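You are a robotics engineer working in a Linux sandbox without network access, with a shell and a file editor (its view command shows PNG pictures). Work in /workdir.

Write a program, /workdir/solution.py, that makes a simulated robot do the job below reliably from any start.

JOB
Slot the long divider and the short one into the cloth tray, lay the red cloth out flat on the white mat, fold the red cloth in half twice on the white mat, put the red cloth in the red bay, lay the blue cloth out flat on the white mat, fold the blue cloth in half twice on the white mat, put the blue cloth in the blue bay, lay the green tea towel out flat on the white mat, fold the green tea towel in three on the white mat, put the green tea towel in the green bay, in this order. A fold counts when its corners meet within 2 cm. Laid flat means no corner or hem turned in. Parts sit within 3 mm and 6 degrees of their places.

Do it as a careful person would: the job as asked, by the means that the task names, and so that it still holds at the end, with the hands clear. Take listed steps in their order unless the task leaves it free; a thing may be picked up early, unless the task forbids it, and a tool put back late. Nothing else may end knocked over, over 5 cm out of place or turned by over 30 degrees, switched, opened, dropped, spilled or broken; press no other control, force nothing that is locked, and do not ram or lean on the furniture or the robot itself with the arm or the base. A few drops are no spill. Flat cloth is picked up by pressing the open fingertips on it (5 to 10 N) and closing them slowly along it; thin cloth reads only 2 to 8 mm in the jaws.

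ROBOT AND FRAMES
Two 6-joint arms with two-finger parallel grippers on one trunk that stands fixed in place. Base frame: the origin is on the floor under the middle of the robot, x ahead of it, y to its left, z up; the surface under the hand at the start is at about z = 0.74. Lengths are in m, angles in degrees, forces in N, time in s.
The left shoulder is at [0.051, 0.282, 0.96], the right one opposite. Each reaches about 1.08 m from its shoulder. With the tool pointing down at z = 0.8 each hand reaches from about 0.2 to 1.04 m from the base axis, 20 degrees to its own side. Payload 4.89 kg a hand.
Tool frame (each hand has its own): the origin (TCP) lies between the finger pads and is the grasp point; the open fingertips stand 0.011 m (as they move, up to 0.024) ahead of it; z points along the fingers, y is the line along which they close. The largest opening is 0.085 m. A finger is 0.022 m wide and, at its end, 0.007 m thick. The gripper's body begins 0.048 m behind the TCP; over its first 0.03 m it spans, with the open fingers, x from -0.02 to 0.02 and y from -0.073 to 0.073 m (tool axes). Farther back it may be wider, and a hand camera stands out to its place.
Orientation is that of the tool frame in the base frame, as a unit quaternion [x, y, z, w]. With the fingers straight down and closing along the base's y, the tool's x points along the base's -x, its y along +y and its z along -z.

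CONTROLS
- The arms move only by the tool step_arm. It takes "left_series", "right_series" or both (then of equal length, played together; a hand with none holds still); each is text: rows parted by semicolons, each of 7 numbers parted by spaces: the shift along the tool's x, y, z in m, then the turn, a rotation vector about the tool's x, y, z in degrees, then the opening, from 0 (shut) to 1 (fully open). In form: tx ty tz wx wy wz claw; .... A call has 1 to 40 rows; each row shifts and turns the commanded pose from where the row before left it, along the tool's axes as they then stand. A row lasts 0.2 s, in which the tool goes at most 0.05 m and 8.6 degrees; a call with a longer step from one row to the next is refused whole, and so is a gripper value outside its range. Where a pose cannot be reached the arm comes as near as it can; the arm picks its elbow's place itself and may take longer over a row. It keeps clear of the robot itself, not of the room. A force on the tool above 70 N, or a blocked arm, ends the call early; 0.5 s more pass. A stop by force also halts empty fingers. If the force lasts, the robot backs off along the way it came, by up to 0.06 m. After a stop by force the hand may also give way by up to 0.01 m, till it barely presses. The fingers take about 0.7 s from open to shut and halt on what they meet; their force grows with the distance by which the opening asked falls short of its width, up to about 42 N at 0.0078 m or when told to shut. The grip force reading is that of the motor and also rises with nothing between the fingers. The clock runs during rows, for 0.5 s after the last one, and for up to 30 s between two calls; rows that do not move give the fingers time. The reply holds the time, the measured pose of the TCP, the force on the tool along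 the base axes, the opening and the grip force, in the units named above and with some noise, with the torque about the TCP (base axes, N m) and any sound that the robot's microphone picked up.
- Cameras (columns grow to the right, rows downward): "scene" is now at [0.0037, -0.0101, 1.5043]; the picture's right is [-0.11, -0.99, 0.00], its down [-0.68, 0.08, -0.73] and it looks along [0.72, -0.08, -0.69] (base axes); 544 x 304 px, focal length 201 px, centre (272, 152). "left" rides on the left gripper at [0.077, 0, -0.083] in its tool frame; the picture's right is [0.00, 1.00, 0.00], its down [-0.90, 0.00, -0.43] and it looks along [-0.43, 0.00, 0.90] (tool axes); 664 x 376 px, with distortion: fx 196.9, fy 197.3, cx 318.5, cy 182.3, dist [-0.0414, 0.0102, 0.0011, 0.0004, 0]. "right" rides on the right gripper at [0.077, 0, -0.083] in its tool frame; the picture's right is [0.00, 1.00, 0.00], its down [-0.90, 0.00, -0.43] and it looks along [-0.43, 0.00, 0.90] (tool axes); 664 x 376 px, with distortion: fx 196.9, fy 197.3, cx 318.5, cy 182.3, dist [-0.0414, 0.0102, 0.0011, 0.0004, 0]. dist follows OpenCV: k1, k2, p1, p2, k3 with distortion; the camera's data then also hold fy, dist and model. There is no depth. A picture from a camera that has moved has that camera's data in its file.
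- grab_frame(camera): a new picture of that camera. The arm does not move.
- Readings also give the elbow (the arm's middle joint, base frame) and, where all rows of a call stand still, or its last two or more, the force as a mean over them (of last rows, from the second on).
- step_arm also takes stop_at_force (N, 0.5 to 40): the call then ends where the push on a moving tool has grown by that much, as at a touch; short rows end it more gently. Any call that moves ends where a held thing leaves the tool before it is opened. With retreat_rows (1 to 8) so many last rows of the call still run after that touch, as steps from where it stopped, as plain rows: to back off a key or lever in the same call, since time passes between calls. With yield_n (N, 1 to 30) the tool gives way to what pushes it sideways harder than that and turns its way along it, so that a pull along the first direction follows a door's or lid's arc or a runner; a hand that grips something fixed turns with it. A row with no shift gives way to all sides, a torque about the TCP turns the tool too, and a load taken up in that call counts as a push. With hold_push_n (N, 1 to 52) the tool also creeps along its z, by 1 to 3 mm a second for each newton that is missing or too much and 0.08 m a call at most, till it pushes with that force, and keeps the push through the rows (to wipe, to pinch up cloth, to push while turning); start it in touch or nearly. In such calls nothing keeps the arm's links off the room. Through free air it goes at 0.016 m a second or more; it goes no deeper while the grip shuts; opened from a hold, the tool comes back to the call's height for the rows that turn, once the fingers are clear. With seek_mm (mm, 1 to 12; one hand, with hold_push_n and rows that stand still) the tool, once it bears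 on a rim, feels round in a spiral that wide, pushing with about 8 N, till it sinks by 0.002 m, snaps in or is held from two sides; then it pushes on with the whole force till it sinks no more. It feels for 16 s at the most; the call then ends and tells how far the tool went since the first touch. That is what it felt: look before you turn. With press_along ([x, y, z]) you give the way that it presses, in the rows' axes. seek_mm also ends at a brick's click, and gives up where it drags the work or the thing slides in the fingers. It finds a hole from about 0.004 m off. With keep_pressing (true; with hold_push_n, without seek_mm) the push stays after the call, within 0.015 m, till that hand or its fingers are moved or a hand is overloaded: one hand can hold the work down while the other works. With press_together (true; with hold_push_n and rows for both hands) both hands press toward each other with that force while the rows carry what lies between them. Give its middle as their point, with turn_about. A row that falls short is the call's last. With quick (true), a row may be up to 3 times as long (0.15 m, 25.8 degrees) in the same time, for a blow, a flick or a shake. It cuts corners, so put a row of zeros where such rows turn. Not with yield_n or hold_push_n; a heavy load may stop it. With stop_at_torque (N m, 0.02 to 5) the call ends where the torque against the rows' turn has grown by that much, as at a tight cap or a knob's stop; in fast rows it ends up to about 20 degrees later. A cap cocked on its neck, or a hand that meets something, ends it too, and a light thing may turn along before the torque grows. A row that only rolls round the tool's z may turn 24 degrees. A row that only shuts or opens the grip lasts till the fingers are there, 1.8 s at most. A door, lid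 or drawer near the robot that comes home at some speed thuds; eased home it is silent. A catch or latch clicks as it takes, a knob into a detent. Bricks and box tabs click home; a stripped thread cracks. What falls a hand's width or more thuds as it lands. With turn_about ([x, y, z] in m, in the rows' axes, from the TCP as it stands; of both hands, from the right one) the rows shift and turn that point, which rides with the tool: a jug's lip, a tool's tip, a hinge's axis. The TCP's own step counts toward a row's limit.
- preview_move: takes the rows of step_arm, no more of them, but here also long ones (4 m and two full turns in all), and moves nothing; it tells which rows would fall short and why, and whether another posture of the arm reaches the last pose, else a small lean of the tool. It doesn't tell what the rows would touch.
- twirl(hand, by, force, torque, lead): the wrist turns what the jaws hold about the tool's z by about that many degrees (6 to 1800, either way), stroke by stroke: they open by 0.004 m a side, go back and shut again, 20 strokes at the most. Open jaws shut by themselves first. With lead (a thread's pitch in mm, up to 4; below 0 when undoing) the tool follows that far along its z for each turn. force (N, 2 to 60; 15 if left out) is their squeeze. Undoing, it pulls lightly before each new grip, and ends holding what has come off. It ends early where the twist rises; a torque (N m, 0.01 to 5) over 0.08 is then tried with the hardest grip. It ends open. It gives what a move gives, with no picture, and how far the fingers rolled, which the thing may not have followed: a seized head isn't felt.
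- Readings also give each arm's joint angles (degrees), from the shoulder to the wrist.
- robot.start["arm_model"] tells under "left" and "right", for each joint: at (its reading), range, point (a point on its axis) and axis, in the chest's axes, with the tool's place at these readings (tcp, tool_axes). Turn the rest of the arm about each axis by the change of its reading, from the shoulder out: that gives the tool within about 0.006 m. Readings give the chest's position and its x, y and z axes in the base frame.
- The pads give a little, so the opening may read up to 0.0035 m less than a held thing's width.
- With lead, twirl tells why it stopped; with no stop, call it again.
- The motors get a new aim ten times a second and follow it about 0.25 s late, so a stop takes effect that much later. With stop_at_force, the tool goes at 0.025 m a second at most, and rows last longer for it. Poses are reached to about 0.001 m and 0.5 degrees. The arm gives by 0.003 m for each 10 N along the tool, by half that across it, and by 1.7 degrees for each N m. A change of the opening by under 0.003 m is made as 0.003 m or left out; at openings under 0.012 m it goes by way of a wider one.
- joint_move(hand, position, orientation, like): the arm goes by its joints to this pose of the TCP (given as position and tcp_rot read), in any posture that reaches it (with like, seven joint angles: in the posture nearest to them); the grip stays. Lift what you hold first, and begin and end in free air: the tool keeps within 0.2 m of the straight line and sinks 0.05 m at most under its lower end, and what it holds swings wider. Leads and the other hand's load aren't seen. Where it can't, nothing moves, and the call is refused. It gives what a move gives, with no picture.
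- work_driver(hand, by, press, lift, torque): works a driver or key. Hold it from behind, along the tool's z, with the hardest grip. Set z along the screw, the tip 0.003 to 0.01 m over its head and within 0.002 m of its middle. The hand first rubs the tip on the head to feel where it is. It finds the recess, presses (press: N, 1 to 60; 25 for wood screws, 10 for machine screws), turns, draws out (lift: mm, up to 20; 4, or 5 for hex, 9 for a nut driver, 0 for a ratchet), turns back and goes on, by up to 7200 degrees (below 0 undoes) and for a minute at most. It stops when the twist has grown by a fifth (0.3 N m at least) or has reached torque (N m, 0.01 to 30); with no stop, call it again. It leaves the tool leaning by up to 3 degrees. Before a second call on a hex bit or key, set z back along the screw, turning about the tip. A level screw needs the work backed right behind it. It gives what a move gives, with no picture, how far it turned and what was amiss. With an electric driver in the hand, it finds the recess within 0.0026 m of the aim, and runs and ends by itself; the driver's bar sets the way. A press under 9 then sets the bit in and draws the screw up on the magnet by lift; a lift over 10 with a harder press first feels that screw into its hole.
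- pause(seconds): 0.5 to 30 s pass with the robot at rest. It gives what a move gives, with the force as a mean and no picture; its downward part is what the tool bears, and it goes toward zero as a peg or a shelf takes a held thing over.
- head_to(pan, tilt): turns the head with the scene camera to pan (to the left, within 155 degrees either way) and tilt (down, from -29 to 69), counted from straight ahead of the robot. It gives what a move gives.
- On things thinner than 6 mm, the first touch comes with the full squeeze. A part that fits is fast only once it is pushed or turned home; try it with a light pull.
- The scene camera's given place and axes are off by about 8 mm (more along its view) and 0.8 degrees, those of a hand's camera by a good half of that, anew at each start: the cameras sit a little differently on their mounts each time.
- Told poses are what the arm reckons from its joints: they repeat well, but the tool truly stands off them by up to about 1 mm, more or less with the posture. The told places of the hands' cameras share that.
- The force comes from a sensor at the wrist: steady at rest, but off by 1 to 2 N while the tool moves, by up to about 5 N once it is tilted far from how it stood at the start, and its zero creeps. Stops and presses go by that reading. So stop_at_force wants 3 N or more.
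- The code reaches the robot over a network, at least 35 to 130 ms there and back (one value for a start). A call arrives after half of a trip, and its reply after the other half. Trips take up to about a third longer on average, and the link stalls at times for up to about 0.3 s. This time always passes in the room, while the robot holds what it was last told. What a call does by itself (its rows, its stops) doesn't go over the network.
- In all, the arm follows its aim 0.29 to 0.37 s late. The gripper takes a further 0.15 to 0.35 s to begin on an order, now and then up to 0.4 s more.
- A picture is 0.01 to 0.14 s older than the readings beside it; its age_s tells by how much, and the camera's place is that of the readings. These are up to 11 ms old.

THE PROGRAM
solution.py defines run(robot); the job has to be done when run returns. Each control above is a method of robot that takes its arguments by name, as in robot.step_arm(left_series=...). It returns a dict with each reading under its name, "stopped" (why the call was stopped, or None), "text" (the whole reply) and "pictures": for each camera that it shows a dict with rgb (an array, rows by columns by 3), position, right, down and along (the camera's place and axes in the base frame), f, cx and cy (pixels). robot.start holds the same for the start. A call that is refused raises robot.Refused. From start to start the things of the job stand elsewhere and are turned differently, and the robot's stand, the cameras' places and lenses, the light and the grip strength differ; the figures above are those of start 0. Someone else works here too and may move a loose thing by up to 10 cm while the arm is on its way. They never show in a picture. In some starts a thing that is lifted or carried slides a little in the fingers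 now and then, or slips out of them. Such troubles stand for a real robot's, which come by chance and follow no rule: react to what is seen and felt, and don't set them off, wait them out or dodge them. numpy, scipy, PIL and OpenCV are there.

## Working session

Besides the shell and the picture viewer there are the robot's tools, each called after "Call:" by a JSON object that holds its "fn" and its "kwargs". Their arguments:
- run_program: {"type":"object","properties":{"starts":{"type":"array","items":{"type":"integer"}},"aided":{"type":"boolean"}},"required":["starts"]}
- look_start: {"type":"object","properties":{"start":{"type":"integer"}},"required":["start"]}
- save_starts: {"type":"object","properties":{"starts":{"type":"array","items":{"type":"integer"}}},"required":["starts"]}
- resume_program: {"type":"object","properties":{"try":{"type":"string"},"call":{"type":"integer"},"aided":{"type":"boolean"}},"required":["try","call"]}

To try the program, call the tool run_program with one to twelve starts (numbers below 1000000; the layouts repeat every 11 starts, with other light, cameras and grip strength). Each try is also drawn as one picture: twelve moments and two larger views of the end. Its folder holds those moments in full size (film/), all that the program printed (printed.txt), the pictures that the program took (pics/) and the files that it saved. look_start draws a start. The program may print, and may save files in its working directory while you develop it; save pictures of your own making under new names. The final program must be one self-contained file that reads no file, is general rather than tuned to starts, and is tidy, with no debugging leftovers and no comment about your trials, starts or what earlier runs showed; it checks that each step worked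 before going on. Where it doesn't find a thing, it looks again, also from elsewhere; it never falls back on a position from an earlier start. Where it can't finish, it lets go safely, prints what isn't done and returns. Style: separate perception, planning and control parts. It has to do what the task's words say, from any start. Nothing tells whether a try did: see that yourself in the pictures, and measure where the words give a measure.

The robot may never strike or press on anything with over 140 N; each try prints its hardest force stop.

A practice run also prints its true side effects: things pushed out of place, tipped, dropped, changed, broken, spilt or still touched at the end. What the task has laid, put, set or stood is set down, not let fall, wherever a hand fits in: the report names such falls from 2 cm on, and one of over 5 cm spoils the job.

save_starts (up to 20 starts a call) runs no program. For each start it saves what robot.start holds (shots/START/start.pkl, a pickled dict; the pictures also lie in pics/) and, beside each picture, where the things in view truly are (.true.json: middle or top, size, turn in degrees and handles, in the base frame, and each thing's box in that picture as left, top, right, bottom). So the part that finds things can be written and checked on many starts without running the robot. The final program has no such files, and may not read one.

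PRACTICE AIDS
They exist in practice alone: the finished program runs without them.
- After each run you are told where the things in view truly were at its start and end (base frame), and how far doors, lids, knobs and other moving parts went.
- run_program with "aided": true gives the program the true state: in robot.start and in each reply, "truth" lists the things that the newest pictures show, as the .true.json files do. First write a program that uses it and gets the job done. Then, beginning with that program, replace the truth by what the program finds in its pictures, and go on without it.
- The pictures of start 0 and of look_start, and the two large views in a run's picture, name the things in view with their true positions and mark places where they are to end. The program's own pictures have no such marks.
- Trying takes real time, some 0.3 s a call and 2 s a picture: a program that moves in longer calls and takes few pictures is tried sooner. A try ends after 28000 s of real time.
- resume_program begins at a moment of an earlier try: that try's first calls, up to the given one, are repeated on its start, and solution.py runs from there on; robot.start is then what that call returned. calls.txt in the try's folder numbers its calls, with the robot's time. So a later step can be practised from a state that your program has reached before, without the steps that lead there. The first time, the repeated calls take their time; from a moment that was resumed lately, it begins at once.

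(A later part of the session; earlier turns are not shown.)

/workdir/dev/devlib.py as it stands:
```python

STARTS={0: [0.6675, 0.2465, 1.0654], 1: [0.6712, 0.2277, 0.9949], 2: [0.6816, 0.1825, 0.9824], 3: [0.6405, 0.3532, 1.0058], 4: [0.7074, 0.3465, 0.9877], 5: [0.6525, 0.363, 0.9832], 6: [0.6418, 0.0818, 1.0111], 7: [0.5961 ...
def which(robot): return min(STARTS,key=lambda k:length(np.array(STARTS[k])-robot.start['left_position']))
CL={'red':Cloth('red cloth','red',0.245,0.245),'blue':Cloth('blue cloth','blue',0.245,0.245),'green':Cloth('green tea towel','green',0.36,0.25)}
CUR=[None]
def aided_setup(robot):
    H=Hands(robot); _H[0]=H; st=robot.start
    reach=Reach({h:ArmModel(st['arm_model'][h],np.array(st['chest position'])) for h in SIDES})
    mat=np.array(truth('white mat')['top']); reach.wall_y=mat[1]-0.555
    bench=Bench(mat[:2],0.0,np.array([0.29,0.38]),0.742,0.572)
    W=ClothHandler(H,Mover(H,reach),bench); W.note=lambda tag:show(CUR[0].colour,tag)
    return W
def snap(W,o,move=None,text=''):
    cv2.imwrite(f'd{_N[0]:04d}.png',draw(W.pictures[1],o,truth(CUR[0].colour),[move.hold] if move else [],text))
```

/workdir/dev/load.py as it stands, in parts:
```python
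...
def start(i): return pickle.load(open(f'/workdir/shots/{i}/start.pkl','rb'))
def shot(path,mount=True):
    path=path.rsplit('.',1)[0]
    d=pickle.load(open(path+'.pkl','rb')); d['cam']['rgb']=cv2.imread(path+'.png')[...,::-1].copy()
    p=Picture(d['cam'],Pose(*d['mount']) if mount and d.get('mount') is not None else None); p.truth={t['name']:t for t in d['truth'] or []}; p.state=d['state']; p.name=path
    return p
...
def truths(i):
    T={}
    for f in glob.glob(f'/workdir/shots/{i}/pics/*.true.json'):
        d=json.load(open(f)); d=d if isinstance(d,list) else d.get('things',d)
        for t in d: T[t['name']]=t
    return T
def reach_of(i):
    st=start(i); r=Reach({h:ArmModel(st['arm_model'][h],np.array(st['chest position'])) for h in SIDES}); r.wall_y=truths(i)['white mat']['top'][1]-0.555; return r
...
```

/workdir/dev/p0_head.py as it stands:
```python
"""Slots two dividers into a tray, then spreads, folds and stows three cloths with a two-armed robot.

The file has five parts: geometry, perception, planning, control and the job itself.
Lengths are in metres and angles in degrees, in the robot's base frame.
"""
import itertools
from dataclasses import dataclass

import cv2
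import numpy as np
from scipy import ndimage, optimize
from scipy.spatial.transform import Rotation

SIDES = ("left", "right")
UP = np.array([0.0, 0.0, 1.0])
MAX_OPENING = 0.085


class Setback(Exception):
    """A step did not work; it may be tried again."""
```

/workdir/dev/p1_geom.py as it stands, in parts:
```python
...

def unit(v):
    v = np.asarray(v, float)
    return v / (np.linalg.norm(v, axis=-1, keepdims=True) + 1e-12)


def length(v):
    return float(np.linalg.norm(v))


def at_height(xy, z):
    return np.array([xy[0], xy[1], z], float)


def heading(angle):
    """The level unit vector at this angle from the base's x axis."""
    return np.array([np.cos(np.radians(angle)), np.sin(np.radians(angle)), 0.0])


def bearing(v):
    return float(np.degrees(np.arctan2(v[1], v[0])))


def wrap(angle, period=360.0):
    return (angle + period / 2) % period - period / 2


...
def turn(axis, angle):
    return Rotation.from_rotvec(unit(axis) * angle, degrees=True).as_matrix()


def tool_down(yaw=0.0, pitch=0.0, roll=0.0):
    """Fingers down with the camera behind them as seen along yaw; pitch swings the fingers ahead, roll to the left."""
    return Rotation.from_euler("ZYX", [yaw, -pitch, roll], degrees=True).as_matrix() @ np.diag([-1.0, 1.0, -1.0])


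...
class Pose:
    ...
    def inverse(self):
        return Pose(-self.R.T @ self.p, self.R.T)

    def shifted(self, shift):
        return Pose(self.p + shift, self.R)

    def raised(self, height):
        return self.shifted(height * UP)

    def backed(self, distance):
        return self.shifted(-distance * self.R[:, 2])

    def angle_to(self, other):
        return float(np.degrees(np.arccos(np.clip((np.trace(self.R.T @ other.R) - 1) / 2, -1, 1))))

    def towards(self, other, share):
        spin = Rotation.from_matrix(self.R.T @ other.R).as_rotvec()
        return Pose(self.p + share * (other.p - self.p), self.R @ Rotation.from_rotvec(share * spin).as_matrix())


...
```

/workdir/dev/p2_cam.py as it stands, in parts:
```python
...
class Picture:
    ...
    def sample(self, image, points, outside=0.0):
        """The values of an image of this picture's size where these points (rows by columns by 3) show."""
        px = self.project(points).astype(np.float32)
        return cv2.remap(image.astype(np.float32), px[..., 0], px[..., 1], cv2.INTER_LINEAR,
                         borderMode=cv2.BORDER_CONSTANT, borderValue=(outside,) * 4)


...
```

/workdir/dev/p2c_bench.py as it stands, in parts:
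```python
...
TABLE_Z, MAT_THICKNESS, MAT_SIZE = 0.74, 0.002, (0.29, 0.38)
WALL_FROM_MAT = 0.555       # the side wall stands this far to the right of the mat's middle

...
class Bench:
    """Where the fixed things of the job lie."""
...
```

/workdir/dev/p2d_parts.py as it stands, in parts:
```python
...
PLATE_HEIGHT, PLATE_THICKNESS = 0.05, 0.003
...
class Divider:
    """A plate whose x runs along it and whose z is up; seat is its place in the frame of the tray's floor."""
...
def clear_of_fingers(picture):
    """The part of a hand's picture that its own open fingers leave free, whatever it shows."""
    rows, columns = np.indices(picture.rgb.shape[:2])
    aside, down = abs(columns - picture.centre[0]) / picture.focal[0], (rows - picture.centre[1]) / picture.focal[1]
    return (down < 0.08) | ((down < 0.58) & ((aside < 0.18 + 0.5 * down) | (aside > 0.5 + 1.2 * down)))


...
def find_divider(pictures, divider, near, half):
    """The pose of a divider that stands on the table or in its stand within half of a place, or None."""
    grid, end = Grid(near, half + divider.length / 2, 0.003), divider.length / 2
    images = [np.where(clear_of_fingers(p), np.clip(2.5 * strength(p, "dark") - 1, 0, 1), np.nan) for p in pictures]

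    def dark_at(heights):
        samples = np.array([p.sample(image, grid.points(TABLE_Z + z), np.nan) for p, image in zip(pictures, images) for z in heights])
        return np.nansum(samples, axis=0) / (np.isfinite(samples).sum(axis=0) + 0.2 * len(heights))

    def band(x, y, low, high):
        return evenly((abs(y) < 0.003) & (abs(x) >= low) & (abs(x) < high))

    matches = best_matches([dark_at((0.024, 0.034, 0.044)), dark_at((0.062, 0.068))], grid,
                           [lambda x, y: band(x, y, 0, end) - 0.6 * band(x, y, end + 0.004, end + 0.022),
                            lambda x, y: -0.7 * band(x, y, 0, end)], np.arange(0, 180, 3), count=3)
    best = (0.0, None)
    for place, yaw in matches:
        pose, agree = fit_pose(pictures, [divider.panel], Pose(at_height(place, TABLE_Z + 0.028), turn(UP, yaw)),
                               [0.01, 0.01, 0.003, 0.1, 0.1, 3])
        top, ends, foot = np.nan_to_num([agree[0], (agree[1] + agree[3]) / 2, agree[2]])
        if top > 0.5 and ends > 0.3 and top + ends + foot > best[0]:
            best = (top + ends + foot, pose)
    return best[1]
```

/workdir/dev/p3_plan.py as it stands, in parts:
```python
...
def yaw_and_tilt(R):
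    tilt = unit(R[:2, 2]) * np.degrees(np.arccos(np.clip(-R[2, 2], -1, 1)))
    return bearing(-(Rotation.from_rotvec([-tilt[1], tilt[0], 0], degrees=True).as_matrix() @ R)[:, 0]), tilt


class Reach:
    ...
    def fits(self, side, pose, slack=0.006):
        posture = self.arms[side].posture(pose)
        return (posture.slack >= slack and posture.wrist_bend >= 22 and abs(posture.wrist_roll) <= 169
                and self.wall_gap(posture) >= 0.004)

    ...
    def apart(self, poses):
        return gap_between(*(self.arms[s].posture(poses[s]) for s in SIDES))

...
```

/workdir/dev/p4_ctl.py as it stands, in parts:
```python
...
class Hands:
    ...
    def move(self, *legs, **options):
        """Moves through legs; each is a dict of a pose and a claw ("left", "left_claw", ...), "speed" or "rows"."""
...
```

```bash
cd /workdir; python3 - <<'E'
s=open('dev/p2d_parts.py').read()
s=s.replace("""        top, ends, foot = np.nan_to_num([agree[0], (agree[1] + agree[3]) / 2, agree[2]])
""","""        top, ends, foot = np.nan_to_num([agree[0], np.fmin(agree[1], agree[3]), agree[2]])
""")
open('dev/p2d_parts.py','w').write(s)
s=open('dev/p3_plan.py').read()
s=s.rstrip('\n')+'''

    def clear_above(self, side, pose, z):
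        """Whether all of the arm but its fingertips stays above this height."""
        posture = self.arms[side].posture(pose)
        return (posture.balls[5:-1, 2] - posture.radii[5:-1]).min() > z

    def viewpoint(self, side, target, bearings, other, distance=0.24, steepness=55):
        """A pose whose camera looks down on the target along the first of these bearings that can be had, or None."""
        for extra, flatter, yaw in itertools.product((0.0, 0.06, 0.14), (0, 10, 20), bearings):
            R = tool_down(yaw, max(0.0, 90 - steepness + flatter - 16))
            sight = tool_down(yaw, 90 - steepness + flatter)[:, 2]
            pose = Pose(target - (distance + extra) * sight - R @ CAMERA_PLACE, R)
            if (self.fits(side, pose, 0.012) and self.clear_above(side, pose, TABLE_Z + 0.1)
                    and pose.p[2] > TABLE_Z + 0.09 and self.apart({side: pose, other_side(side): other}) > 0.035):
                return pose
        return None
'''
open('dev/p3_plan.py','w').write(s)
s=open('dev/p0_head.py').read()
s=s.replace('''MAX_OPENING = 0.085
''','''MAX_OPENING = 0.085
CAMERA_PLACE = np.array([0.077, 0.0, -0.083])       # a hand's camera in its tool frame
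''').replace('''def unit(v):''','''def other_side(side):
    return SIDES[side == "left"]


def unit(v):''')
open('dev/p0_head.py','w').write(s)
s=open('dev/p1_geom.py').read()
if 'def other_side' not in open('dev/p0_head.py').read():
    s=s.replace('''def unit(v):''','''def other_side(side):
    return SIDES[side == "left"]


def unit(v):''',1)
open('dev/p1_geom.py','w').write(s)
E
cat > dev/p3a_parts.py <<'E'


# --- Dividers ------------------------------------------------------------------------

BITE = 0.012                # the middle of the pads' bite lies this far ahead of the TCP
CARRY_Z = TABLE_Z + 0.125   # a divider's middle is carried at this height


@dataclass
class Grip:
    """Which hand holds a divider, and where its tool stands in the divider's frame."""
    side: str
    tool: Pose

    @property
    def bite(self):
        return self.tool @ [0, 0, BITE]

    def suits_slotting(self):
        return self.side == "right" and abs(self.bite[0]) < 0.05 and self.tool.R[2, 2] < -0.85 and self.bite[2] > -0.005


def face_grip(side, along, lean, flip):
    """A grip on both faces just under the top edge; lean swings the wrist out towards the divider's positive end."""
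    R = turn([0, 1, 0], lean) @ tool_down(flip)
    return Grip(side, Pose(np.array([along, 0, PLATE_HEIGHT / 2 - 0.013]) - BITE * R[:, 2], R))


def upright(pose):
    return Pose(pose.p, turn(UP, bearing(pose.R[:, 0])))


class DividerPlanner:
    """Chooses the grips on a divider and the ways along which it is carried."""

    def __init__(self, reach, bench):
        self.reach, self.bench = reach, bench

    @staticmethod
    def end_grips(side, divider):
        """(cost, grip) near the ends, leaning outwards, which leaves the middle free for the other hand."""
        return [(((lean - 42) / 30) ** 2, face_grip(side, end * (divider.length / 2 - 0.017), end * lean, flip))
                for end in (1, -1) for lean in (42, 50, 34, 58, 26, 66, 18) for flip in (0, 180)]

    @staticmethod
    def slotting_grips(divider):
        """(cost, grip) of the right hand near the middle, clear of the ribs that the long divider has there."""
        least = 0.024 if divider.length > 0.2 else 0.0
        return [((off / 0.02) ** 2 + (lean / 12) ** 2, face_grip("right", end * (least + off), end * lean, flip))
                for end in (1, -1) for off in (0.0, 0.01, 0.02) for lean in (0, 12, 24) for flip in (0, 180)]

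    def way(self, grip, start, goal):
        """The tool's poses for carrying a divider from one pose to another without dipping it, or None."""
        swing = wrap(bearing(goal.R[:, 0]) - bearing(start.R[:, 0]))
        for swing in (swing, swing - 360 * np.sign(swing)):
            count = max(2, int(abs(swing) / 15) + 1, int(length(goal.p - start.p) / 0.06) + 1)
            tipped = Pose(start.p, turn(UP, -swing) @ goal.R)
            poses = [Pose(start.p + k * (goal.p - start.p), turn(UP, k * swing) @ start.towards(tipped, k).R) @ grip.tool
                     for k in np.linspace(0, 1, count + 1)]
            rolls = [self.reach.arms[grip.side].posture(pose).wrist_roll for pose in poses]
            if all(self.reach.fits(grip.side, pose, 0.002) for pose in poses[1:]) and abs(np.diff(rolls)).max() < 90:
                return poses[1:]
        return None

    def lifted(self, grip, pose):
        """The poses through which a gripped divider rises out of its stand and up to the height for carrying."""
        inward = at_height(unit((self.reach.arms[grip.side].base - pose.p)[:2]), 0)
        return [pose.raised(0.028), Pose(at_height(pose.p, CARRY_Z), pose.R).shifted(0.025 * inward)]

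    def pick(self, divider, pose):
        """(grip, the divider's pose in that grip) for a standing divider; it tips where it stands too far for an upright hand."""
        options = []
        for side, tip in itertools.product(SIDES, np.arange(-48, 49, 3)):
            for cost, grip in self.end_grips(side, divider):
                options.append((cost + abs(tip) / 2 + 8 * (side == "right"), tip, grip))
        for _, tip, grip in sorted(options, key=lambda option: option[0]):
            spin = turn([1, 0, 0], tip)
            held = pose @ Pose(grip.bite - spin @ grip.bite, spin)
            tool = held @ grip.tool
            if (all(self.reach.fits(grip.side, p @ grip.tool, 0.004) for p in [held] + self.lifted(grip, held))
                    and self.reach.fits(grip.side, tool.backed(0.05)) and self.reach.clear_above(grip.side, tool, TABLE_Z + 0.04)
                    and self.handover(divider, grip, self.lifted(grip, held)[-1])):
                return grip, held
        raise Setback(f"the {divider.name} is out of reach")

    def handover(self, divider, grip, pose):
        """(the giver's way, the other hand's grip) for passing on a divider that is held at this pose, or None."""
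        taker = other_side(grip.side)
        wanted = self.slotting_grips(divider) if taker == "right" else self.end_grips(taker, divider)
        wanted = [(cost, w) for cost, w in wanted if abs(w.bite[0] - grip.bite[0]) > 0.055 and w.bite[0] * grip.bite[0] <= 0]
        options = []
        for (cost, take), yaw, shift in itertools.product(wanted, range(0, 360, 15), (0.0, 0.1)):
            ends = heading(yaw)[1] * np.sign(grip.bite[0] - take.bite[0]) * (1 if grip.side == "left" else -1)
            if ends > 0.2:
                swing = wrap(yaw - bearing(pose.R[:, 0]))
                options.append((cost + 3 * (1 - ends) + (swing / 120) ** 2 + 5 * shift, take, yaw, shift))
        for _, take, yaw, shift in sorted(options, key=lambda option: option[0]):
            meet = Pose(np.array([self.bench.mat[0], max(self.bench.mat[1], -0.2) + shift, CARRY_Z]), turn(UP, yaw))
            tools = {grip.side: meet @ grip.tool, taker: meet @ take.tool}
            if (all(self.reach.fits(s, p) and self.reach.fits(s, p.backed(0.06)) for s, p in tools.items())
                    and self.reach.apart(tools) > 0.018):
                way = self.way(grip, pose, meet)
                if way:
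                    return way, take
        return None

    def to_seat(self, divider, grip, pose, tray):
        """(the tool's way to over the divider's seat, that seat the right way round for this grip)."""
        seats = [tray @ divider.seat @ Pose(np.zeros(3), turn(UP, flip)) for flip in (0, 180)]
        for seat in sorted(seats, key=pose.angle_to):
            way = self.way(grip, pose, Pose(at_height(seat.p, CARRY_Z), seat.R))
            if way and self.reach.fits(grip.side, seat @ grip.tool):
                return way, seat
        raise Setback(f"there is no way to bring the {divider.name} to its slots")
E
cat > /tmp/tq.py <<'E'
exec(open('/workdir/dev/load.py').read())
import time
LONG=Divider('long divider',0.314,Pose(np.array([0.004,0,0.025]),turn(UP,90))); SHORT=Divider('short divider',0.158,Pose(np.array([-0.0773,0,0.025]),np.eye(3)))
for s in range(11):
    T=truths(s); mat=np.array(T['white mat']['top']); R=reach_of(s); B=Bench(mat[:2],0,np.array(MAT_SIZE),0.742,0.572); PL=DividerPlanner(R,B)
    tray=Pose(at_height(mat[:2]+[0.03,-0.37],0.744),np.eye(3))
    for D in (LONG,SHORT):
        t=time.time(); tr=T[D.name]; pose=Pose(np.array(tr['centre']),turn(UP,tr['yaw']))
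        try:
            g,held=PL.pick(D,pose); out=f"{s} {D.name[:5]} {g.side} tip {held.angle_to(pose):.0f} lean {np.degrees(np.arcsin(-g.tool.R[0,2])):.0f} end {g.bite[0]:.3f} cam {'up' if g.tool.R[2,0]>0 else 'down'}"
            p=PL.lifted(g,held)[-1]
            while not g.suits_slotting():
                way,take=PL.handover(D,g,p); p=way[-1]@g.tool.inverse()
                v=R.viewpoint(take.side,p.p,[bearing(p.R[:,0])+k+f for k in (0,20,-20,40,-40) for f in (90,-90) if abs(wrap(bearing(p.R[:,0])+f))<=90],way[-1])
                out+=f" | meet {p.p[:2]} {bearing(p.R[:,0]):.0f} n{len(way)} take {take.bite[0]:.3f} lean {np.degrees(np.arcsin(-take.tool.R[0,2])):.0f} gap {R.apart({g.side:way[-1],take.side:p@take.tool}):.3f} view {None if v is None else v.p}"; g=take
            way,seat=PL.to_seat(D,g,p,tray); out+=f" seat {bearing(seat.R[:,0]):.0f} n{len(way)} toolyaw {yaw_and_tilt(way[-1].R)[0]:.0f}"
        except (Setback,TypeError) as e: out+=f' FAIL {e}'
        print(out,round(time.time()-t,1)); out=''
E
python3 /tmp/tq.py
```

```text
0 long  right tip 0 lean -42 end -0.140 cam down | meet [ 0.74 -0.08] 90 n7 take 0.140 lean 42 gap 0.269 view [ 0.702 -0.08   1.008] | meet [ 0.74 -0.08] 90 n2 take -0.024 lean -0 gap 0.110 view [ 0.702 -0.08   1.008] seat -90 n13 toolyaw -90 0.1
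0 short left tip 0 lean -42 end -0.062 cam down | meet [ 0.74 -0.08] -90 n6 take 0.000 lean -0 gap 0.037 view [ 0.702 -0.08   1.008] seat 180 n7 toolyaw -0 0.1
1 long  left tip 0 lean -42 end -0.140 cam down | meet [ 0.74 -0.13] -90 n6 take 0.024 lean -0 gap 0.091 view [ 0.702 -0.13   1.008] seat 90 n13 toolyaw 90 0.1
1 short left tip 0 lean -42 end -0.062 cam down | meet [ 0.74 -0.13] -90 n6 take 0.000 lean -0 gap 0.037 view [ 0.702 -0.13   1.008] seat 180 n7 toolyaw -0 0.1
2 long  left tip 0 lean -42 end -0.140 cam down | meet [ 0.74 -0.18] -90 n6 take 0.024 lean -0 gap 0.091 view [ 0.702 -0.18   1.008] seat -90 n7 toolyaw -90 0.1
2 short left tip 0 lean -42 end -0.062 cam down | meet [ 0.74 -0.18] -90 n6 take 0.000 lean -0 gap 0.037 view [ 0.702 -0.18   1.008] seat 180 n7 toolyaw -0 0.1
3 long  left tip 0 lean -42 end -0.140 cam down | meet [ 0.74 -0.08] -90 n7 take 0.024 lean -0 gap 0.091 view [ 0.702 -0.08   1.008] seat 90 n13 toolyaw 90 0.1
3 short left tip 0 lean -42 end -0.062 cam down | meet [ 0.74 -0.08] -90 n6 take 0.000 lean -0 gap 0.037 view [ 0.702 -0.08   1.008] seat 180 n7 toolyaw -0 0.1
4 long  left tip 3 lean -18 end -0.140 cam down | meet [ 0.74 -0.03] -90 n7 take 0.024 lean -0 gap 0.052 view [ 0.702 -0.03   1.008] seat 90 n13 toolyaw 90 0.1
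4 short left tip 30 lean 18 end 0.062 cam down | meet [ 0.74 -0.03] 105 n10 take -0.010 lean -0 gap 0.023 view [ 0.709 -0.052  1.008] FAIL there is no way to bring the short divider to its slots 0.5
5 long  left tip 6 lean -42 end -0.140 cam down | meet [ 0.74 -0.08] -90 n6 take 0.024 lean -0 gap 0.091 view [ 0.702 -0.08   1.008] seat 90 n13 toolyaw 90 0.1
5 short left tip 0 lean -42 end -0.062 cam down | meet [ 0.74 -0.08] -90 n6 take 0.000 lean -0 gap 0.037 view [ 0.702 -0.08   1.008] seat 180 n7 toolyaw -0 0.1
6 long  right tip 15 lean -42 end -0.140 cam up | meet [ 0.74 -0.2 ] 90 n5 take 0.140 lean 42 gap 0.258 view [ 0.702 -0.2    1.008] | meet [ 0.74 -0.2 ] 90 n2 take -0.024 lean -0 gap 0.110 view [ 0.702 -0.2    1.008] seat 90 n8 toolyaw 90 0.2
6 short left tip 3 lean -42 end -0.062 cam down | meet [ 0.74 -0.2 ] -90 n5 take 0.000 lean -0 gap 0.037 view [ 0.702 -0.2    1.008] seat 180 n8 toolyaw -0 0.1
 FAIL the long divider is out of reach 0.3
7 short left tip 0 lean -42 end -0.062 cam down | meet [ 0.74 -0.08] -90 n6 take 0.000 lean -0 gap 0.037 view [ 0.702 -0.08   1.008] seat 180 n7 toolyaw -0 0.1
8 long  left tip 33 lean -18 end -0.140 cam down | meet [ 0.74 -0.03] -90 n8 take 0.024 lean -0 gap 0.052 view [ 0.702 -0.03   1.008] seat 90 n13 toolyaw 90 0.2
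8 short left tip 0 lean -42 end -0.062 cam down | meet [ 0.74 -0.03] -90 n6 take 0.000 lean -0 gap 0.037 view [ 0.702 -0.03   1.008] FAIL there is no way to bring the short divider to its slots 0.1
9 long  left tip 0 lean -42 end -0.140 cam down | meet [ 0.74 -0.2 ] -90 n5 take 0.024 lean -0 gap 0.091 view [ 0.702 -0.2    1.008] seat -90 n10 toolyaw -90 0.1
9 short left tip 0 lean -42 end -0.062 cam down | meet [ 0.74 -0.2 ] -90 n4 take 0.000 lean -0 gap 0.037 view [ 0.702 -0.2    1.008] seat 180 n10 toolyaw -0 0.1
 FAIL the long divider is out of reach 0.3
10 short left tip 0 lean -42 end -0.062 cam down | meet [ 0.74 -0.08] -90 n6 take 0.000 lean -0 gap 0.037 view [ 0.702 -0.08   1.008] seat 180 n7 toolyaw -0 0.1
```

```bash
cd /workdir; cat > /tmp/tq2.py <<'E'
exec(open('/workdir/dev/load.py').read())
R=reach_of(4); a=R.arms['right']; print(vars(a)); print(vars(R.arms['left']))
for p in ([0.693,-0.40,0.79],[0.774,-0.40,0.79],[0.693,-0.48,0.77],[0.693,-0.32,0.77],[0.85,-0.40,0.77]):
    po=a.posture(Pose(np.array(p),tool_down(0))); g=(po.balls[:,1]-po.radii-R.wall_y); print(p,g[5:].min().round(3),5+g[5:].argmin(),g.round(3))
for s in (7,10):
    R=reach_of(s); T=truths(s); tr=T['long divider']; pose=Pose(np.array(tr['centre']),turn(UP,tr['yaw'])); D=Divider('l',0.314,None)
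    PL=DividerPlanner(R,Bench(np.array(T['white mat']['top'][:2]),0,np.array(MAT_SIZE),0.742,0.572))
    for tip in (-45,-36,36,45):
      for c,g in PL.end_grips('left',D):
        spin=turn([1,0,0],tip); held=pose@Pose(g.bite-spin@g.bite,spin); tool=held@g.tool; po=R.arms['left'].posture(tool)
        if po.slack>-0.01: print(s,tip,g.bite[0].round(2),round(np.degrees(np.arcsin(-g.tool.R[0,2]))),g.tool.R[2,0]>0,round(po.slack,3),round(po.wrist_bend),round(po.wrist_roll),[round(R.arms['left'].posture(p@g.tool).slack,3) for p in PL.lifted(g,held)],R.clear_above('left',tool,0.78))
E
python3 /tmp/tq2.py
```

```text
{'base': array([ 0.06, -0.42,  0.96]), 'upper': 0.4249782681238009, 'fore': 0.3919289859127031, 'offset': 0.13401003185363727, 'wrist': 0.10003739000000003, 'hand': 0.24203164}
{'base': array([0.06, 0.42, 0.96]), 'upper': 0.4250158588348727, 'fore': 0.3919618079049383, 'offset': -0.1340100969879524, 'wrist': 0.09996870000000004, 'hand': 0.24206643000000008}
[0.693, -0.4, 0.79] 0.003 10 [0.222 0.211 0.2   0.189 0.178 0.046 0.061 0.051 0.041 0.031 0.003 0.143 0.137 0.14  0.14  0.143 0.155 0.195 0.125 0.165]
[0.774, -0.4, 0.79] 0.001 10 [0.222 0.21  0.199 0.187 0.176 0.043 0.058 0.049 0.039 0.029 0.001 0.141 0.137 0.14  0.14  0.143 0.155 0.195 0.125 0.165]
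[0.693, -0.48, 0.77] -0.061 10 [ 0.218  0.198  0.179  0.16   0.141  0.013  0.022  0.006 -0.01  -0.027 -0.061  0.075  0.057  0.06   0.06   0.063  0.075  0.115  0.045  0.085]
[0.693, -0.32, 0.77] 0.069 10 [0.224 0.22  0.217 0.213 0.21  0.076 0.098 0.095 0.092 0.089 0.069 0.21  0.217 0.22  0.22  0.223 0.235 0.275 0.205 0.245]
[0.85, -0.4, 0.77] -0.001 10 [ 0.222  0.21   0.198  0.185  0.173  0.04   0.056  0.046  0.036  0.027 -0.001  0.139  0.137  0.14   0.14   0.143  0.155  0.195  0.125  0.165]
7 -45 0.14 26 True -0.001 49 68 [0.001, 0.027] False
7 -45 0.14 26 False -0.001 49 -112 [0.001, 0.027] False
7 -45 0.14 18 True 0.012 57 71 [0.014, 0.04] False
7 -45 0.14 18 False 0.012 57 -109 [0.014, 0.04] False
7 -45 -0.14 -18 False -0.001 68 95 [0.002, 0.028] False
7 -45 -0.14 -18 True -0.001 68 -85 [0.002, 0.028] False
7 -36 0.14 18 True -0.005 60 70 [-0.005, 0.018] True
7 -36 0.14 18 False -0.005 60 -110 [-0.005, 0.018] True
10 36 0.14 18 True 0.001 73 -92 [0.002, 0.025] True
10 36 0.14 18 False 0.001 73 88 [0.002, 0.025] True
10 45 0.14 26 True 0.003 64 -90 [0.005, 0.032] False
10 45 0.14 26 False 0.003 64 90 [0.005, 0.032] False
10 45 0.14 18 True 0.017 73 -91 [0.019, 0.046] False
10 45 0.14 18 False 0.017 73 89 [0.019, 0.046] False
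```

View /workdir/runs/013_start4/film.png

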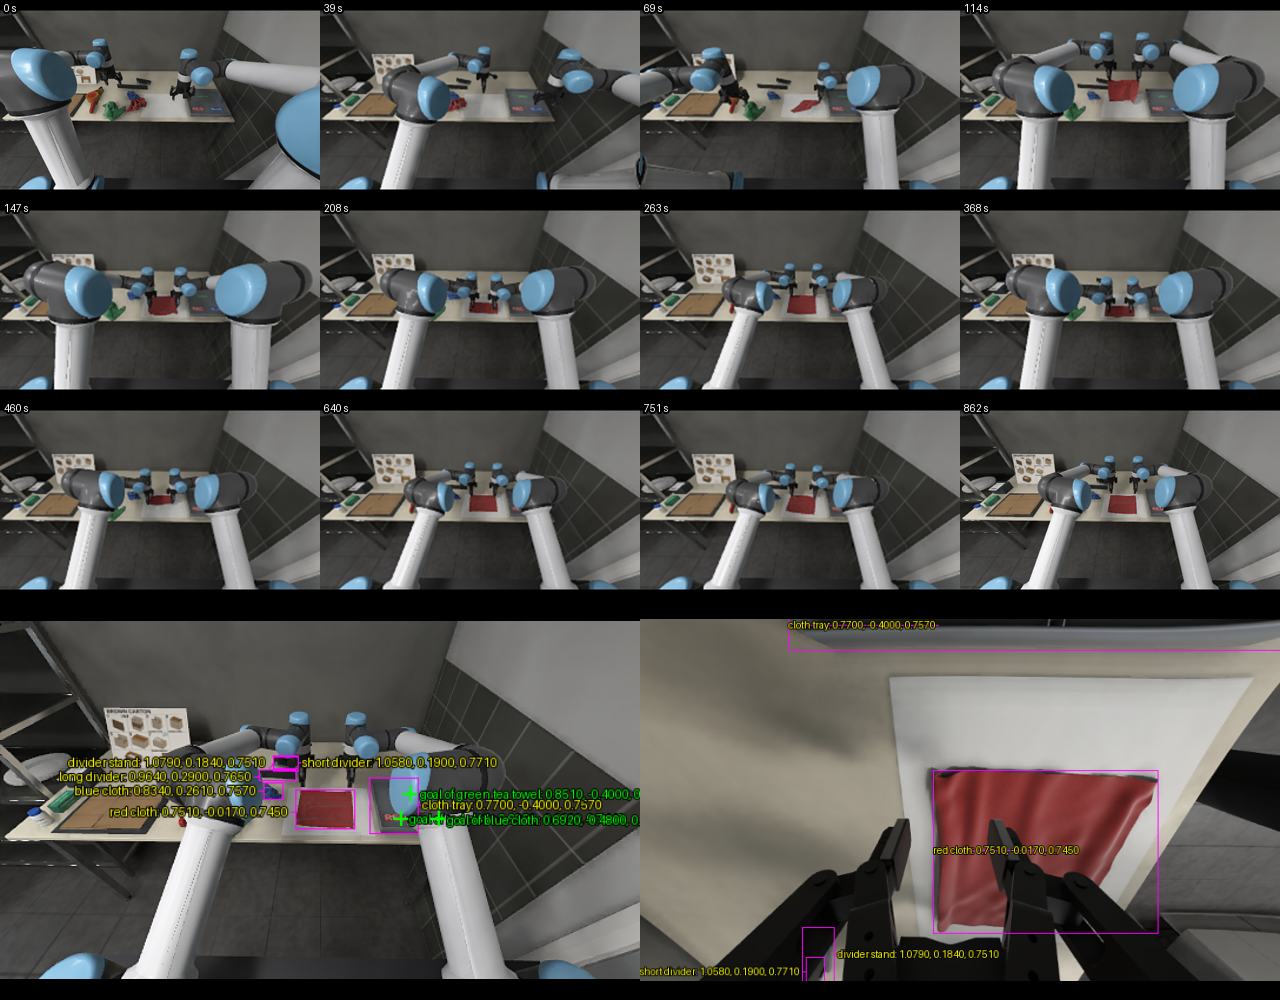

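```bash
cd /workdir; cat > /tmp/wall.py <<'E'
exec(open('/workdir/dev/load.py').read())
ims=[]
for s in (4,8,0,9):
    d=f'/workdir/runs/012_start{s}/'; T=truths(s); my=T['white mat']['top'][1]
    fs=sorted(glob.glob(d+'g*.png'))[:19]; P=[shot(f) for f in fs if 'right' in f]
    m={k:Pose(*v) for k,v in pickle.load(open(f'/tmp/cal012_{s}.pkl','rb')).items()}
    for p in P: p.pose=p.told@m['right']
    x,z=np.meshgrid(np.arange(0.3,1.3,0.004),np.arange(1.1,0.5,-0.004))
    res=[]
    for off in np.arange(0.53,0.70,0.005):
        pts=np.stack([x,np.full(x.shape,my-off),z],-1); S=[]
        for p in P:
            g=p.rgb.mean(2); g=np.where(clear_of_fingers(p)&(cv2.dilate(g,np.ones((9,9)))<130),cv2.GaussianBlur(g,(0,0),1)-cv2.GaussianBlur(g,(0,0),4),np.nan)
            v=p.sample(g,pts,np.nan); v[(pts-p.pose.p)@p.pose.R[:,2]<0.05]=np.nan; S.append(np.clip(v,0,12))
        c=[]
        for a,b in itertools.combinations(S,2):
            k=np.isfinite(a+b)
            if k.sum()>1500: c.append(np.corrcoef(a[k],b[k])[0,1])
        res.append((round(off,3),round(float(np.mean(c)),2)))
    print(s,res)
E
python3 /tmp/wall.py; python3 -c "
import pickle;st=pickle.load(open('/workdir/shots/4/start.pkl','rb'));m=st['arm_model']['right']
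import numpy as np
for k in m: print(k,np.array(m[k]).round(3).tolist())"
```

```text
4 [(np.float64(0.53), 0.11), (np.float64(0.535), 0.1), (np.float64(0.54), 0.09), (np.float64(0.545), 0.08), (np.float64(0.55), 0.1), (np.float64(0.555), 0.12), (np.float64(0.56), 0.15), (np.float64(0.565), 0.13), (np.float64(0.57), 0.1), (np.float64(0.575), 0.07), (np.float64(0.58), 0.05), (np.float64(0.585), 0.04), (np.float64(0.59), 0.04), (np.float64(0.595), 0.03), (np.float64(0.6), 0.03), (np.float64(0.605), 0.03), (np.float64(0.61), 0.02), (np.float64(0.615), 0.02), (np.float64(0.62), 0.02), (np.float64(0.625), 0.02), (np.float64(0.63), 0.01), (np.float64(0.635), 0.01), (np.float64(0.64), 0.02), (np.float64(0.645), 0.01), (np.float64(0.65), 0.01), (np.float64(0.655), 0.02), (np.float64(0.66), 0.03), (np.float64(0.665), 0.03), (np.float64(0.67), 0.03), (np.float64(0.675), 0.03), (np.float64(0.68), 0.03), (np.float64(0.685), 0.02), (np.float64(0.69), 0.02), (np.float64(0.695), 0.02)]
8 [(np.float64(0.53), 0.08), (np.float64(0.535), 0.08), (np.float64(0.54), 0.07), (np.float64(0.545), 0.09), (np.float64(0.55), 0.11), (np.float64(0.555), 0.15), (np.float64(0.56), 0.2), (np.float64(0.565), 0.17), (np.float64(0.57), 0.12), (np.float64(0.575), 0.09), (np.float64(0.58), 0.07), (np.float64(0.585), 0.07), (np.float64(0.59), 0.05), (np.float64(0.595), 0.04), (np.float64(0.6), 0.04), (np.float64(0.605), 0.03), (np.float64(0.61), 0.03), (np.float64(0.615), 0.02), (np.float64(0.62), 0.02), (np.float64(0.625), 0.03), (np.float64(0.63), 0.03), (np.float64(0.635), 0.04), (np.float64(0.64), 0.04), (np.float64(0.645), 0.04), (np.float64(0.65), 0.03), (np.float64(0.655), 0.03), (np.float64(0.66), 0.04), (np.float64(0.665), 0.03), (np.float64(0.67), 0.03), (np.float64(0.675), 0.02), (np.float64(0.68),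 0.01), (np.float64(0.685), 0.01), (np.float64(0.69), 0.0), (np.float64(0.695), 0.0)]
0 [(np.float64(0.53), 0.09), (np.float64(0.535), 0.09), (np.float64(0.54), 0.1), (np.float64(0.545), 0.09), (np.float64(0.55), 0.11), (np.float64(0.555), 0.14), (np.float64(0.56), 0.18), (np.float64(0.565), 0.15), (np.float64(0.57), 0.13), (np.float64(0.575), 0.09), (np.float64(0.58), 0.06), (np.float64(0.585), 0.06), (np.float64(0.59), 0.05), (np.float64(0.595), 0.04), (np.float64(0.6), 0.03), (np.float64(0.605), 0.03), (np.float64(0.61), 0.03), (np.float64(0.615), 0.03), (np.float64(0.62), 0.03), (np.float64(0.625), 0.03), (np.float64(0.63), 0.03), (np.float64(0.635), 0.03), (np.float64(0.64), 0.03), (np.float64(0.645), 0.03), (np.float64(0.65), 0.04), (np.float64(0.655), 0.03), (np.float64(0.66), 0.03), (np.float64(0.665), 0.03), (np.float64(0.67), 0.02), (np.float64(0.675), 0.03), (np.float64(0.68), 0.02), (np.float64(0.685), 0.02), (np.float64(0.69), 0.02), (np.float64(0.695), 0.02)]
9 [(np.float64(0.53), 0.14), (np.float64(0.535), 0.13), (np.float64(0.54), 0.11), (np.float64(0.545), 0.11), (np.float64(0.55), 0.12), (np.float64(0.555), 0.15), (np.float64(0.56), 0.2), (np.float64(0.565), 0.22), (np.float64(0.57), 0.13), (np.float64(0.575), 0.09), (np.float64(0.58), 0.07), (np.float64(0.585), 0.07), (np.float64(0.59), 0.05), (np.float64(0.595), 0.04), (np.float64(0.6), 0.04), (np.float64(0.605), 0.04), (np.float64(0.61), 0.04), (np.float64(0.615), 0.05), (np.float64(0.62), 0.04), (np.float64(0.625), 0.04), (np.float64(0.63), 0.04), (np.float64(0.635), 0.05), (np.float64(0.64), 0.04), (np.float64(0.645), 0.05), (np.float64(0.65), 0.05), (np.float64(0.655), 0.05), (np.float64(0.66), 0.05), (np.float64(0.665), 0.05), (np.float64(0.67), 0.05), (np.float64(0.675), 0.05), (np.float64(0.68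), 0.04), (np.float64(0.685), 0.03), (np.float64(0.69), 0.03), (np.float64(0.695), 0.02)]
at [17.36, 11.45, 0.0, 99.25, 110.72, 90.0, 17.38]
range [[-170.0, 170.0], [-95.0, 112.0], [0.0, 0.0], [2.0, 164.0], [-66.0, 273.0], [-170.0, 170.0], [-175.0, 175.0]]
point [[0.06, -0.42, 0.0], [0.019, -0.288, 0.0], [0.019, -0.288, 0.0], [0.138, -0.388, 0.416], [0.488, -0.279, 0.278], [0.45, -0.158, 0.278], [0.546, -0.128, 0.178]]
axis [[0.0, 0.0, 1.0], [-0.298, 0.954, 0.0], [0.0, 0.0, 0.0], [-0.298, 0.954, 0.0], [0.298, -0.954, 0.0], [-0.954, -0.298, -0.0], [0.0, 0.0, -1.0]]Traceback (most recent call last):
  File "<string>", line 4, in <module>
    for k in m: print(k,np.array(m[k]).round(3).tolist())
                        ~~~~~~~~~~~~~~~~~~~~^^^
numpy._core._exceptions._UFuncOutputCastingError: Cannot cast ufunc 'multiply' output from dtype('float64') to dtype('bool') with casting rule 'same_kind'
```

```bash
cd /workdir; python3 - <<'E'
s=open('dev/p2c_bench.py').read()
s=s.replace("WALL_FROM_MAT = 0.555  ","WALL_FROM_MAT = 0.56   ")
open('dev/p2c_bench.py','w').write(s)
for f in ('dev/load.py','dev/devlib.py'):
    s=open(f).read().replace("-0.555","-0.56").replace("0.36,0.25)","0.345,0.245)"); open(f,'w').write(s)
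s=open('dev/p3a_parts.py').read()
s=s.replace("(42, 50, 34, 58, 26, 66, 18)","(42, 50, 34, 58, 26, 66, 18, 10)").replace("TABLE_Z + 0.04)","TABLE_Z + 0.025)")
s=s.replace('''    def handover(self''','''    def righted(self, grip, pose):
        """The nearest pose to which a divider's stand can be drawn so that this grip holds the divider upright, or None."""
        inward = at_height(unit((self.reach.arms[grip.side].base - pose.p)[:2]), 0)
        moves = itertools.product(np.arange(0, 0.036, 0.005), np.arange(-18, 19, 3))
        for shift, spin in sorted(moves, key=lambda move: np.hypot(move[0] / 0.05, move[1] / 30)):
            drawn = Pose(pose.p + shift * inward, turn(UP, spin) @ pose.R)
            if all(self.reach.fits(grip.side, p @ grip.tool, 0.004) for p in [drawn] + self.lifted(grip, drawn)):
                return drawn
        return None

    def handover(self''')
s=s.replace('''        """(grip, the divider's pose in that grip) for a standing divider; it tips where it stands too far for an upright hand."""''',
'''        """(grip, the divider's poses from being gripped to being lifted) for a standing divider.

        Where it stands too far off for an upright hand, the grip tips it; in a stand it is then righted before it is lifted.
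        """''')
a=s.index("            if (all(self.reach.fits(grip.side, p @ grip.tool, 0.004) for p in [held]"); b=s.index("        raise Setback(f\"the {divider.name} is out of reach")
s=s[:a]+'''            if not (self.reach.fits(grip.side, tool, 0.004) and self.reach.fits(grip.side, tool.backed(0.05))
                    and self.reach.clear_above(grip.side, tool, TABLE_Z + 0.025)):
                continue
            free = self.righted(grip, pose) if in_stand and abs(tip) > 3 else held
            poses = [held, free] + self.lifted(grip, free) if free else []
            if poses and all(self.reach.fits(grip.side, p @ grip.tool, 0.004) for p in poses) and self.handover(divider, grip, poses[-1]):
                return grip, poses
'''+s[b:]
s=s.replace("def pick(self, divider, pose):","def pick(self, divider, pose, in_stand):")
open('dev/p3a_parts.py','w').write(s)
s=open('/tmp/tq.py').read()
s=s.replace("g,held=PL.pick(D,pose);","g,ps=PL.pick(D,pose,tr['centre'][2]>0.768); held=ps[0]; print(ps[1].p-pose.p,round(ps[1].angle_to(pose)),end=' ');").replace("p=PL.lifted(g,held)[-1]","p=ps[-1]")
open('/tmp/tq.py','w').write(s)
E
python3 /tmp/tq.py | cut -c1-200
```

```text
[0. 0. 0.] 0 0 long  right tip 0 lean -42 end -0.140 cam down | meet [ 0.74 -0.08] 90 n7 take 0.140 lean 42 gap 0.269 view [ 0.702 -0.08   1.008] | meet [ 0.74 -0.08] 90 n2 take -0.024 lean -0 gap 0.1
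[0. 0. 0.] 0 0 short left tip 0 lean -42 end -0.062 cam down | meet [ 0.74 -0.08] -90 n6 take 0.000 lean -0 gap 0.037 view [ 0.702 -0.08   1.008] seat 180 n7 toolyaw -0 0.1
[0. 0. 0.] 0 1 long  left tip 0 lean -42 end -0.140 cam down | meet [ 0.74 -0.13] -90 n6 take 0.024 lean -0 gap 0.091 view [ 0.702 -0.13   1.008] seat 90 n13 toolyaw 90 0.1
[0. 0. 0.] 0 1 short left tip 0 lean -42 end -0.062 cam down | meet [ 0.74 -0.13] -90 n6 take 0.000 lean -0 gap 0.037 view [ 0.702 -0.13   1.008] seat 180 n7 toolyaw -0 0.1
[0. 0. 0.] 0 2 long  left tip 0 lean -42 end -0.140 cam down | meet [ 0.74 -0.18] -90 n6 take 0.024 lean -0 gap 0.091 view [ 0.702 -0.18   1.008] seat -90 n7 toolyaw -90 0.1
[0. 0. 0.] 0 2 short left tip 0 lean -42 end -0.062 cam down | meet [ 0.74 -0.18] -90 n6 take 0.000 lean -0 gap 0.037 view [ 0.702 -0.18   1.008] seat 180 n7 toolyaw -0 0.1
[0. 0. 0.] 0 3 long  left tip 0 lean -42 end -0.140 cam down | meet [ 0.74 -0.08] -90 n7 take 0.024 lean -0 gap 0.091 view [ 0.702 -0.08   1.008] seat 90 n13 toolyaw 90 0.1
[0. 0. 0.] 0 3 short left tip 0 lean -42 end -0.062 cam down | meet [ 0.74 -0.08] -90 n6 take 0.000 lean -0 gap 0.037 view [ 0.702 -0.08   1.008] seat 180 n7 toolyaw -0 0.1
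[ 0.001 -0.     0.   ] 3 4 long  left tip 3 lean -18 end -0.140 cam down | meet [ 0.74 -0.03] -90 n7 take 0.024 lean -0 gap 0.052 view [ 0.702 -0.03   1.008] seat 90 n13 toolyaw 90 0.1
 FAIL the short divider is out of reach 1.3
[-0.005  0.001  0.   ] 3 5 long  left tip 6 lean -42 end -0.140 cam down | meet [ 0.74 -0.08] -90 n6 take 0.024 lean -0 gap 0.091 view [ 0.702 -0.08   1.008] seat 90 n13 toolyaw 90 0.1
[0. 0. 0.] 0 5 short left tip 0 lean -42 end -0.062 cam down | meet [ 0.74 -0.08] -90 n6 take 0.000 lean -0 gap 0.037 view [ 0.702 -0.08   1.008] seat 180 n7 toolyaw -0 0.1
[ 0.003 -0.     0.   ] 15 6 long  right tip 15 lean -42 end -0.140 cam down | meet [ 0.74 -0.2 ] 90 n5 take 0.140 lean 42 gap 0.269 view [ 0.702 -0.2    1.008] | meet [ 0.74 -0.2 ] 90 n2 take -0.024 l
[ 0.001 -0.     0.   ] 3 6 short left tip 3 lean -42 end -0.062 cam down | meet [ 0.74 -0.2 ] -90 n5 take 0.000 lean -0 gap 0.037 view [ 0.702 -0.2    1.008] seat 180 n8 toolyaw -0 0.1
[ 0.007 -0.002  0.003] 39 7 long  left tip 39 lean 10 end 0.140 cam up | meet [ 0.74 -0.08] 90 n8 take -0.024 lean -0 gap 0.038 view [ 0.702 -0.08   1.008] seat -90 n13 toolyaw -90 0.2
[0. 0. 0.] 0 7 short left tip 0 lean -42 end -0.062 cam down | meet [ 0.74 -0.08] -90 n6 take 0.000 lean -0 gap 0.037 view [ 0.702 -0.08   1.008] seat 180 n7 toolyaw -0 0.1
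[0.007 0.    0.002] 33 8 long  left tip 33 lean -18 end -0.140 cam down | meet [ 0.74 -0.03] -90 n8 take 0.024 lean -0 gap 0.052 view [ 0.702 -0.03   1.008] seat 90 n13 toolyaw 90 0.2
[0. 0. 0.] 0 8 short left tip 0 lean -42 end -0.062 cam down | meet [ 0.74 -0.03] -90 n6 take 0.000 lean -0 gap 0.037 view [ 0.702 -0.03   1.008] seat 180 n7 toolyaw -0 0.1
[0. 0. 0.] 0 9 long  left tip 0 lean -42 end -0.140 cam down | meet [ 0.74 -0.2 ] -90 n5 take 0.024 lean -0 gap 0.091 view [ 0.702 -0.2    1.008] seat -90 n10 toolyaw -90 0.1
[0. 0. 0.] 0 9 short left tip 0 lean -42 end -0.062 cam down | meet [ 0.74 -0.2 ] -90 n4 take 0.000 lean -0 gap 0.037 view [ 0.702 -0.2    1.008] seat 180 n10 toolyaw -0 0.1
[ 0.007 -0.002  0.002] 36 10 long  left tip 36 lean 10 end 0.140 cam up | meet [ 0.74 -0.08] 165 n9 take -0.024 lean -0 gap 0.025 view [ 0.73  -0.117  1.008] seat -90 n18 toolyaw -90 0.5
[0. 0. 0.] 0 10 short left tip 0 lean -42 end -0.062 cam down | meet [ 0.74 -0.08] -90 n6 take 0.000 lean -0 gap 0.037 view [ 0.702 -0.08   1.008] seat 180 n7 toolyaw -0 0.1
```

```bash
cd /workdir; cat > /tmp/tq3.py <<'E'
exec(open('/workdir/dev/load.py').read())
s=4; R=reach_of(s); T=truths(s); tr=T['short divider']; pose=Pose(np.array(tr['centre']),turn(UP,tr['yaw'])); D=Divider('l',0.158,None)
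PL=DividerPlanner(R,Bench(np.array(T['white mat']['top'][:2]),0,np.array(MAT_SIZE),0.742,0.572))
for side in SIDES:
  for c,g in PL.end_grips(side,D):
    if g.tool.R[2,0]>0 and side=='left': continue
    tips=[]
    for tip in sorted(range(-60,61,3),key=abs):
        spin=turn([1,0,0],tip); held=pose@Pose(g.bite-spin@g.bite,spin); tool=held@g.tool
        if R.fits(side,tool,0.004): tips=[tip,R.clear_above(side,tool,0.765)]; break
    inward=at_height(unit((R.arms[side].base-pose.p)[:2]),0); out=[]
    for spin in (-24,-18,-12,0,12,18,24):
        for shift in np.arange(0,0.15,0.005):
            d=Pose(pose.p+shift*inward,turn(UP,spin)@pose.R)
            if all(R.fits(side,p@g.tool,0.003) for p in [d,d.raised(0.025)]): break
        out.append(round(shift*1000))
    print(side,g.bite[0].round(3),round(np.degrees(np.arcsin(-g.tool.R[0,2]))),g.tool.R[2,0]>0,tips,out)
E
python3 /tmp/tq3.py
```

```text
left 0.062 42 False [] [20, 40, 65, 115, 145, 145, 145]
left 0.062 50 False [] [20, 40, 65, 115, 145, 145, 145]
left 0.062 34 False [39, np.True_] [25, 45, 65, 110, 145, 145, 145]
left 0.062 58 False [] [20, 45, 65, 120, 145, 145, 145]
left 0.062 26 False [33, np.True_] [35, 55, 70, 105, 145, 145, 145]
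left 0.062 66 False [] [30, 50, 70, 130, 145, 145, 145]
left 0.062 18 False [30, np.True_] [50, 60, 75, 105, 135, 145, 145]
left 0.062 10 False [27, np.True_] [60, 70, 85, 105, 130, 140, 145]
left -0.062 -42 False [] [145, 145, 145, 145, 110, 80, 55]
left -0.062 -50 False [] [145, 145, 145, 145, 115, 85, 55]
left -0.062 -34 False [] [145, 145, 145, 145, 105, 80, 60]
left -0.062 -58 False [] [145, 145, 145, 145, 125, 85, 55]
left -0.062 -26 False [42, np.True_] [145, 145, 145, 140, 105, 85, 65]
left -0.062 -66 False [] [145, 145, 145, 145, 135, 95, 55]
left -0.062 -18 False [36, np.True_] [145, 145, 145, 135, 100, 85, 70]
left -0.062 -10 False [33, np.True_] [145, 145, 145, 125, 100, 90, 80]
right 0.062 42 True [] [50, 60, 70, 95, 130, 145, 145]
right 0.062 42 False [] [50, 60, 70, 95, 130, 145, 145]
right 0.062 50 True [] [40, 50, 60, 85, 120, 145, 145]
right 0.062 50 False [] [40, 50, 60, 85, 120, 145, 145]
right 0.062 34 True [] [70, 75, 85, 110, 140, 145, 145]
right 0.062 34 False [] [70, 75, 85, 110, 140, 145, 145]
right 0.062 58 True [] [35, 45, 55, 85, 120, 140, 145]
right 0.062 58 False [] [35, 45, 55, 85, 120, 140, 145]
right 0.062 26 True [] [95, 100, 105, 130, 145, 145, 145]
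right 0.062 26 False [] [95, 100, 105, 130, 145, 145, 145]
right 0.062 66 True [] [40, 50, 60, 90, 120, 140, 145]
right 0.062 66 False [] [40, 50, 60, 90, 120, 140, 145]
right 0.062 18 True [] [120, 125, 135, 145, 145, 145, 145]
right 0.062 18 False [] [120, 125, 135, 145, 145, 145, 145]
right 0.062 10 True [] [145, 145, 145, 145, 145, 145, 145]
right 0.062 10 False [] [145, 145, 145, 145, 145, 145, 145]
right -0.062 -42 False [] [145, 145, 145, 145, 145, 145, 145]
right -0.062 -42 True [] [145, 145, 145, 145, 145, 145, 145]
right -0.062 -50 False [] [145, 145, 145, 145, 145, 145, 145]
right -0.062 -50 True [] [145, 145, 145, 145, 145, 145, 145]
right -0.062 -34 False [] [145, 145, 145, 145, 145, 145, 145]
right -0.062 -34 True [] [145, 145, 145, 145, 145, 145, 145]
right -0.062 -58 False [] [145, 145, 145, 145, 145, 145, 145]
right -0.062 -58 True [] [145, 145, 145, 145, 145, 145, 145]
right -0.062 -26 False [] [145, 145, 145, 145, 145, 145, 145]
right -0.062 -26 True [] [145, 145, 145, 145, 145, 145, 145]
right -0.062 -66 False [] [145, 145, 145, 145, 145, 145, 145]
right -0.062 -66 True [] [145, 145, 145, 145, 145, 145, 145]
right -0.062 -18 False [] [145, 145, 145, 145, 145, 145, 145]
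right -0.062 -18 True [] [145, 145, 145, 145, 145, 145, 145]
right -0.062 -10 False [] [145, 145, 145, 145, 145, 145, 145]
right -0.062 -10 True [] [145, 145, 145, 145, 145, 145, 145]
```

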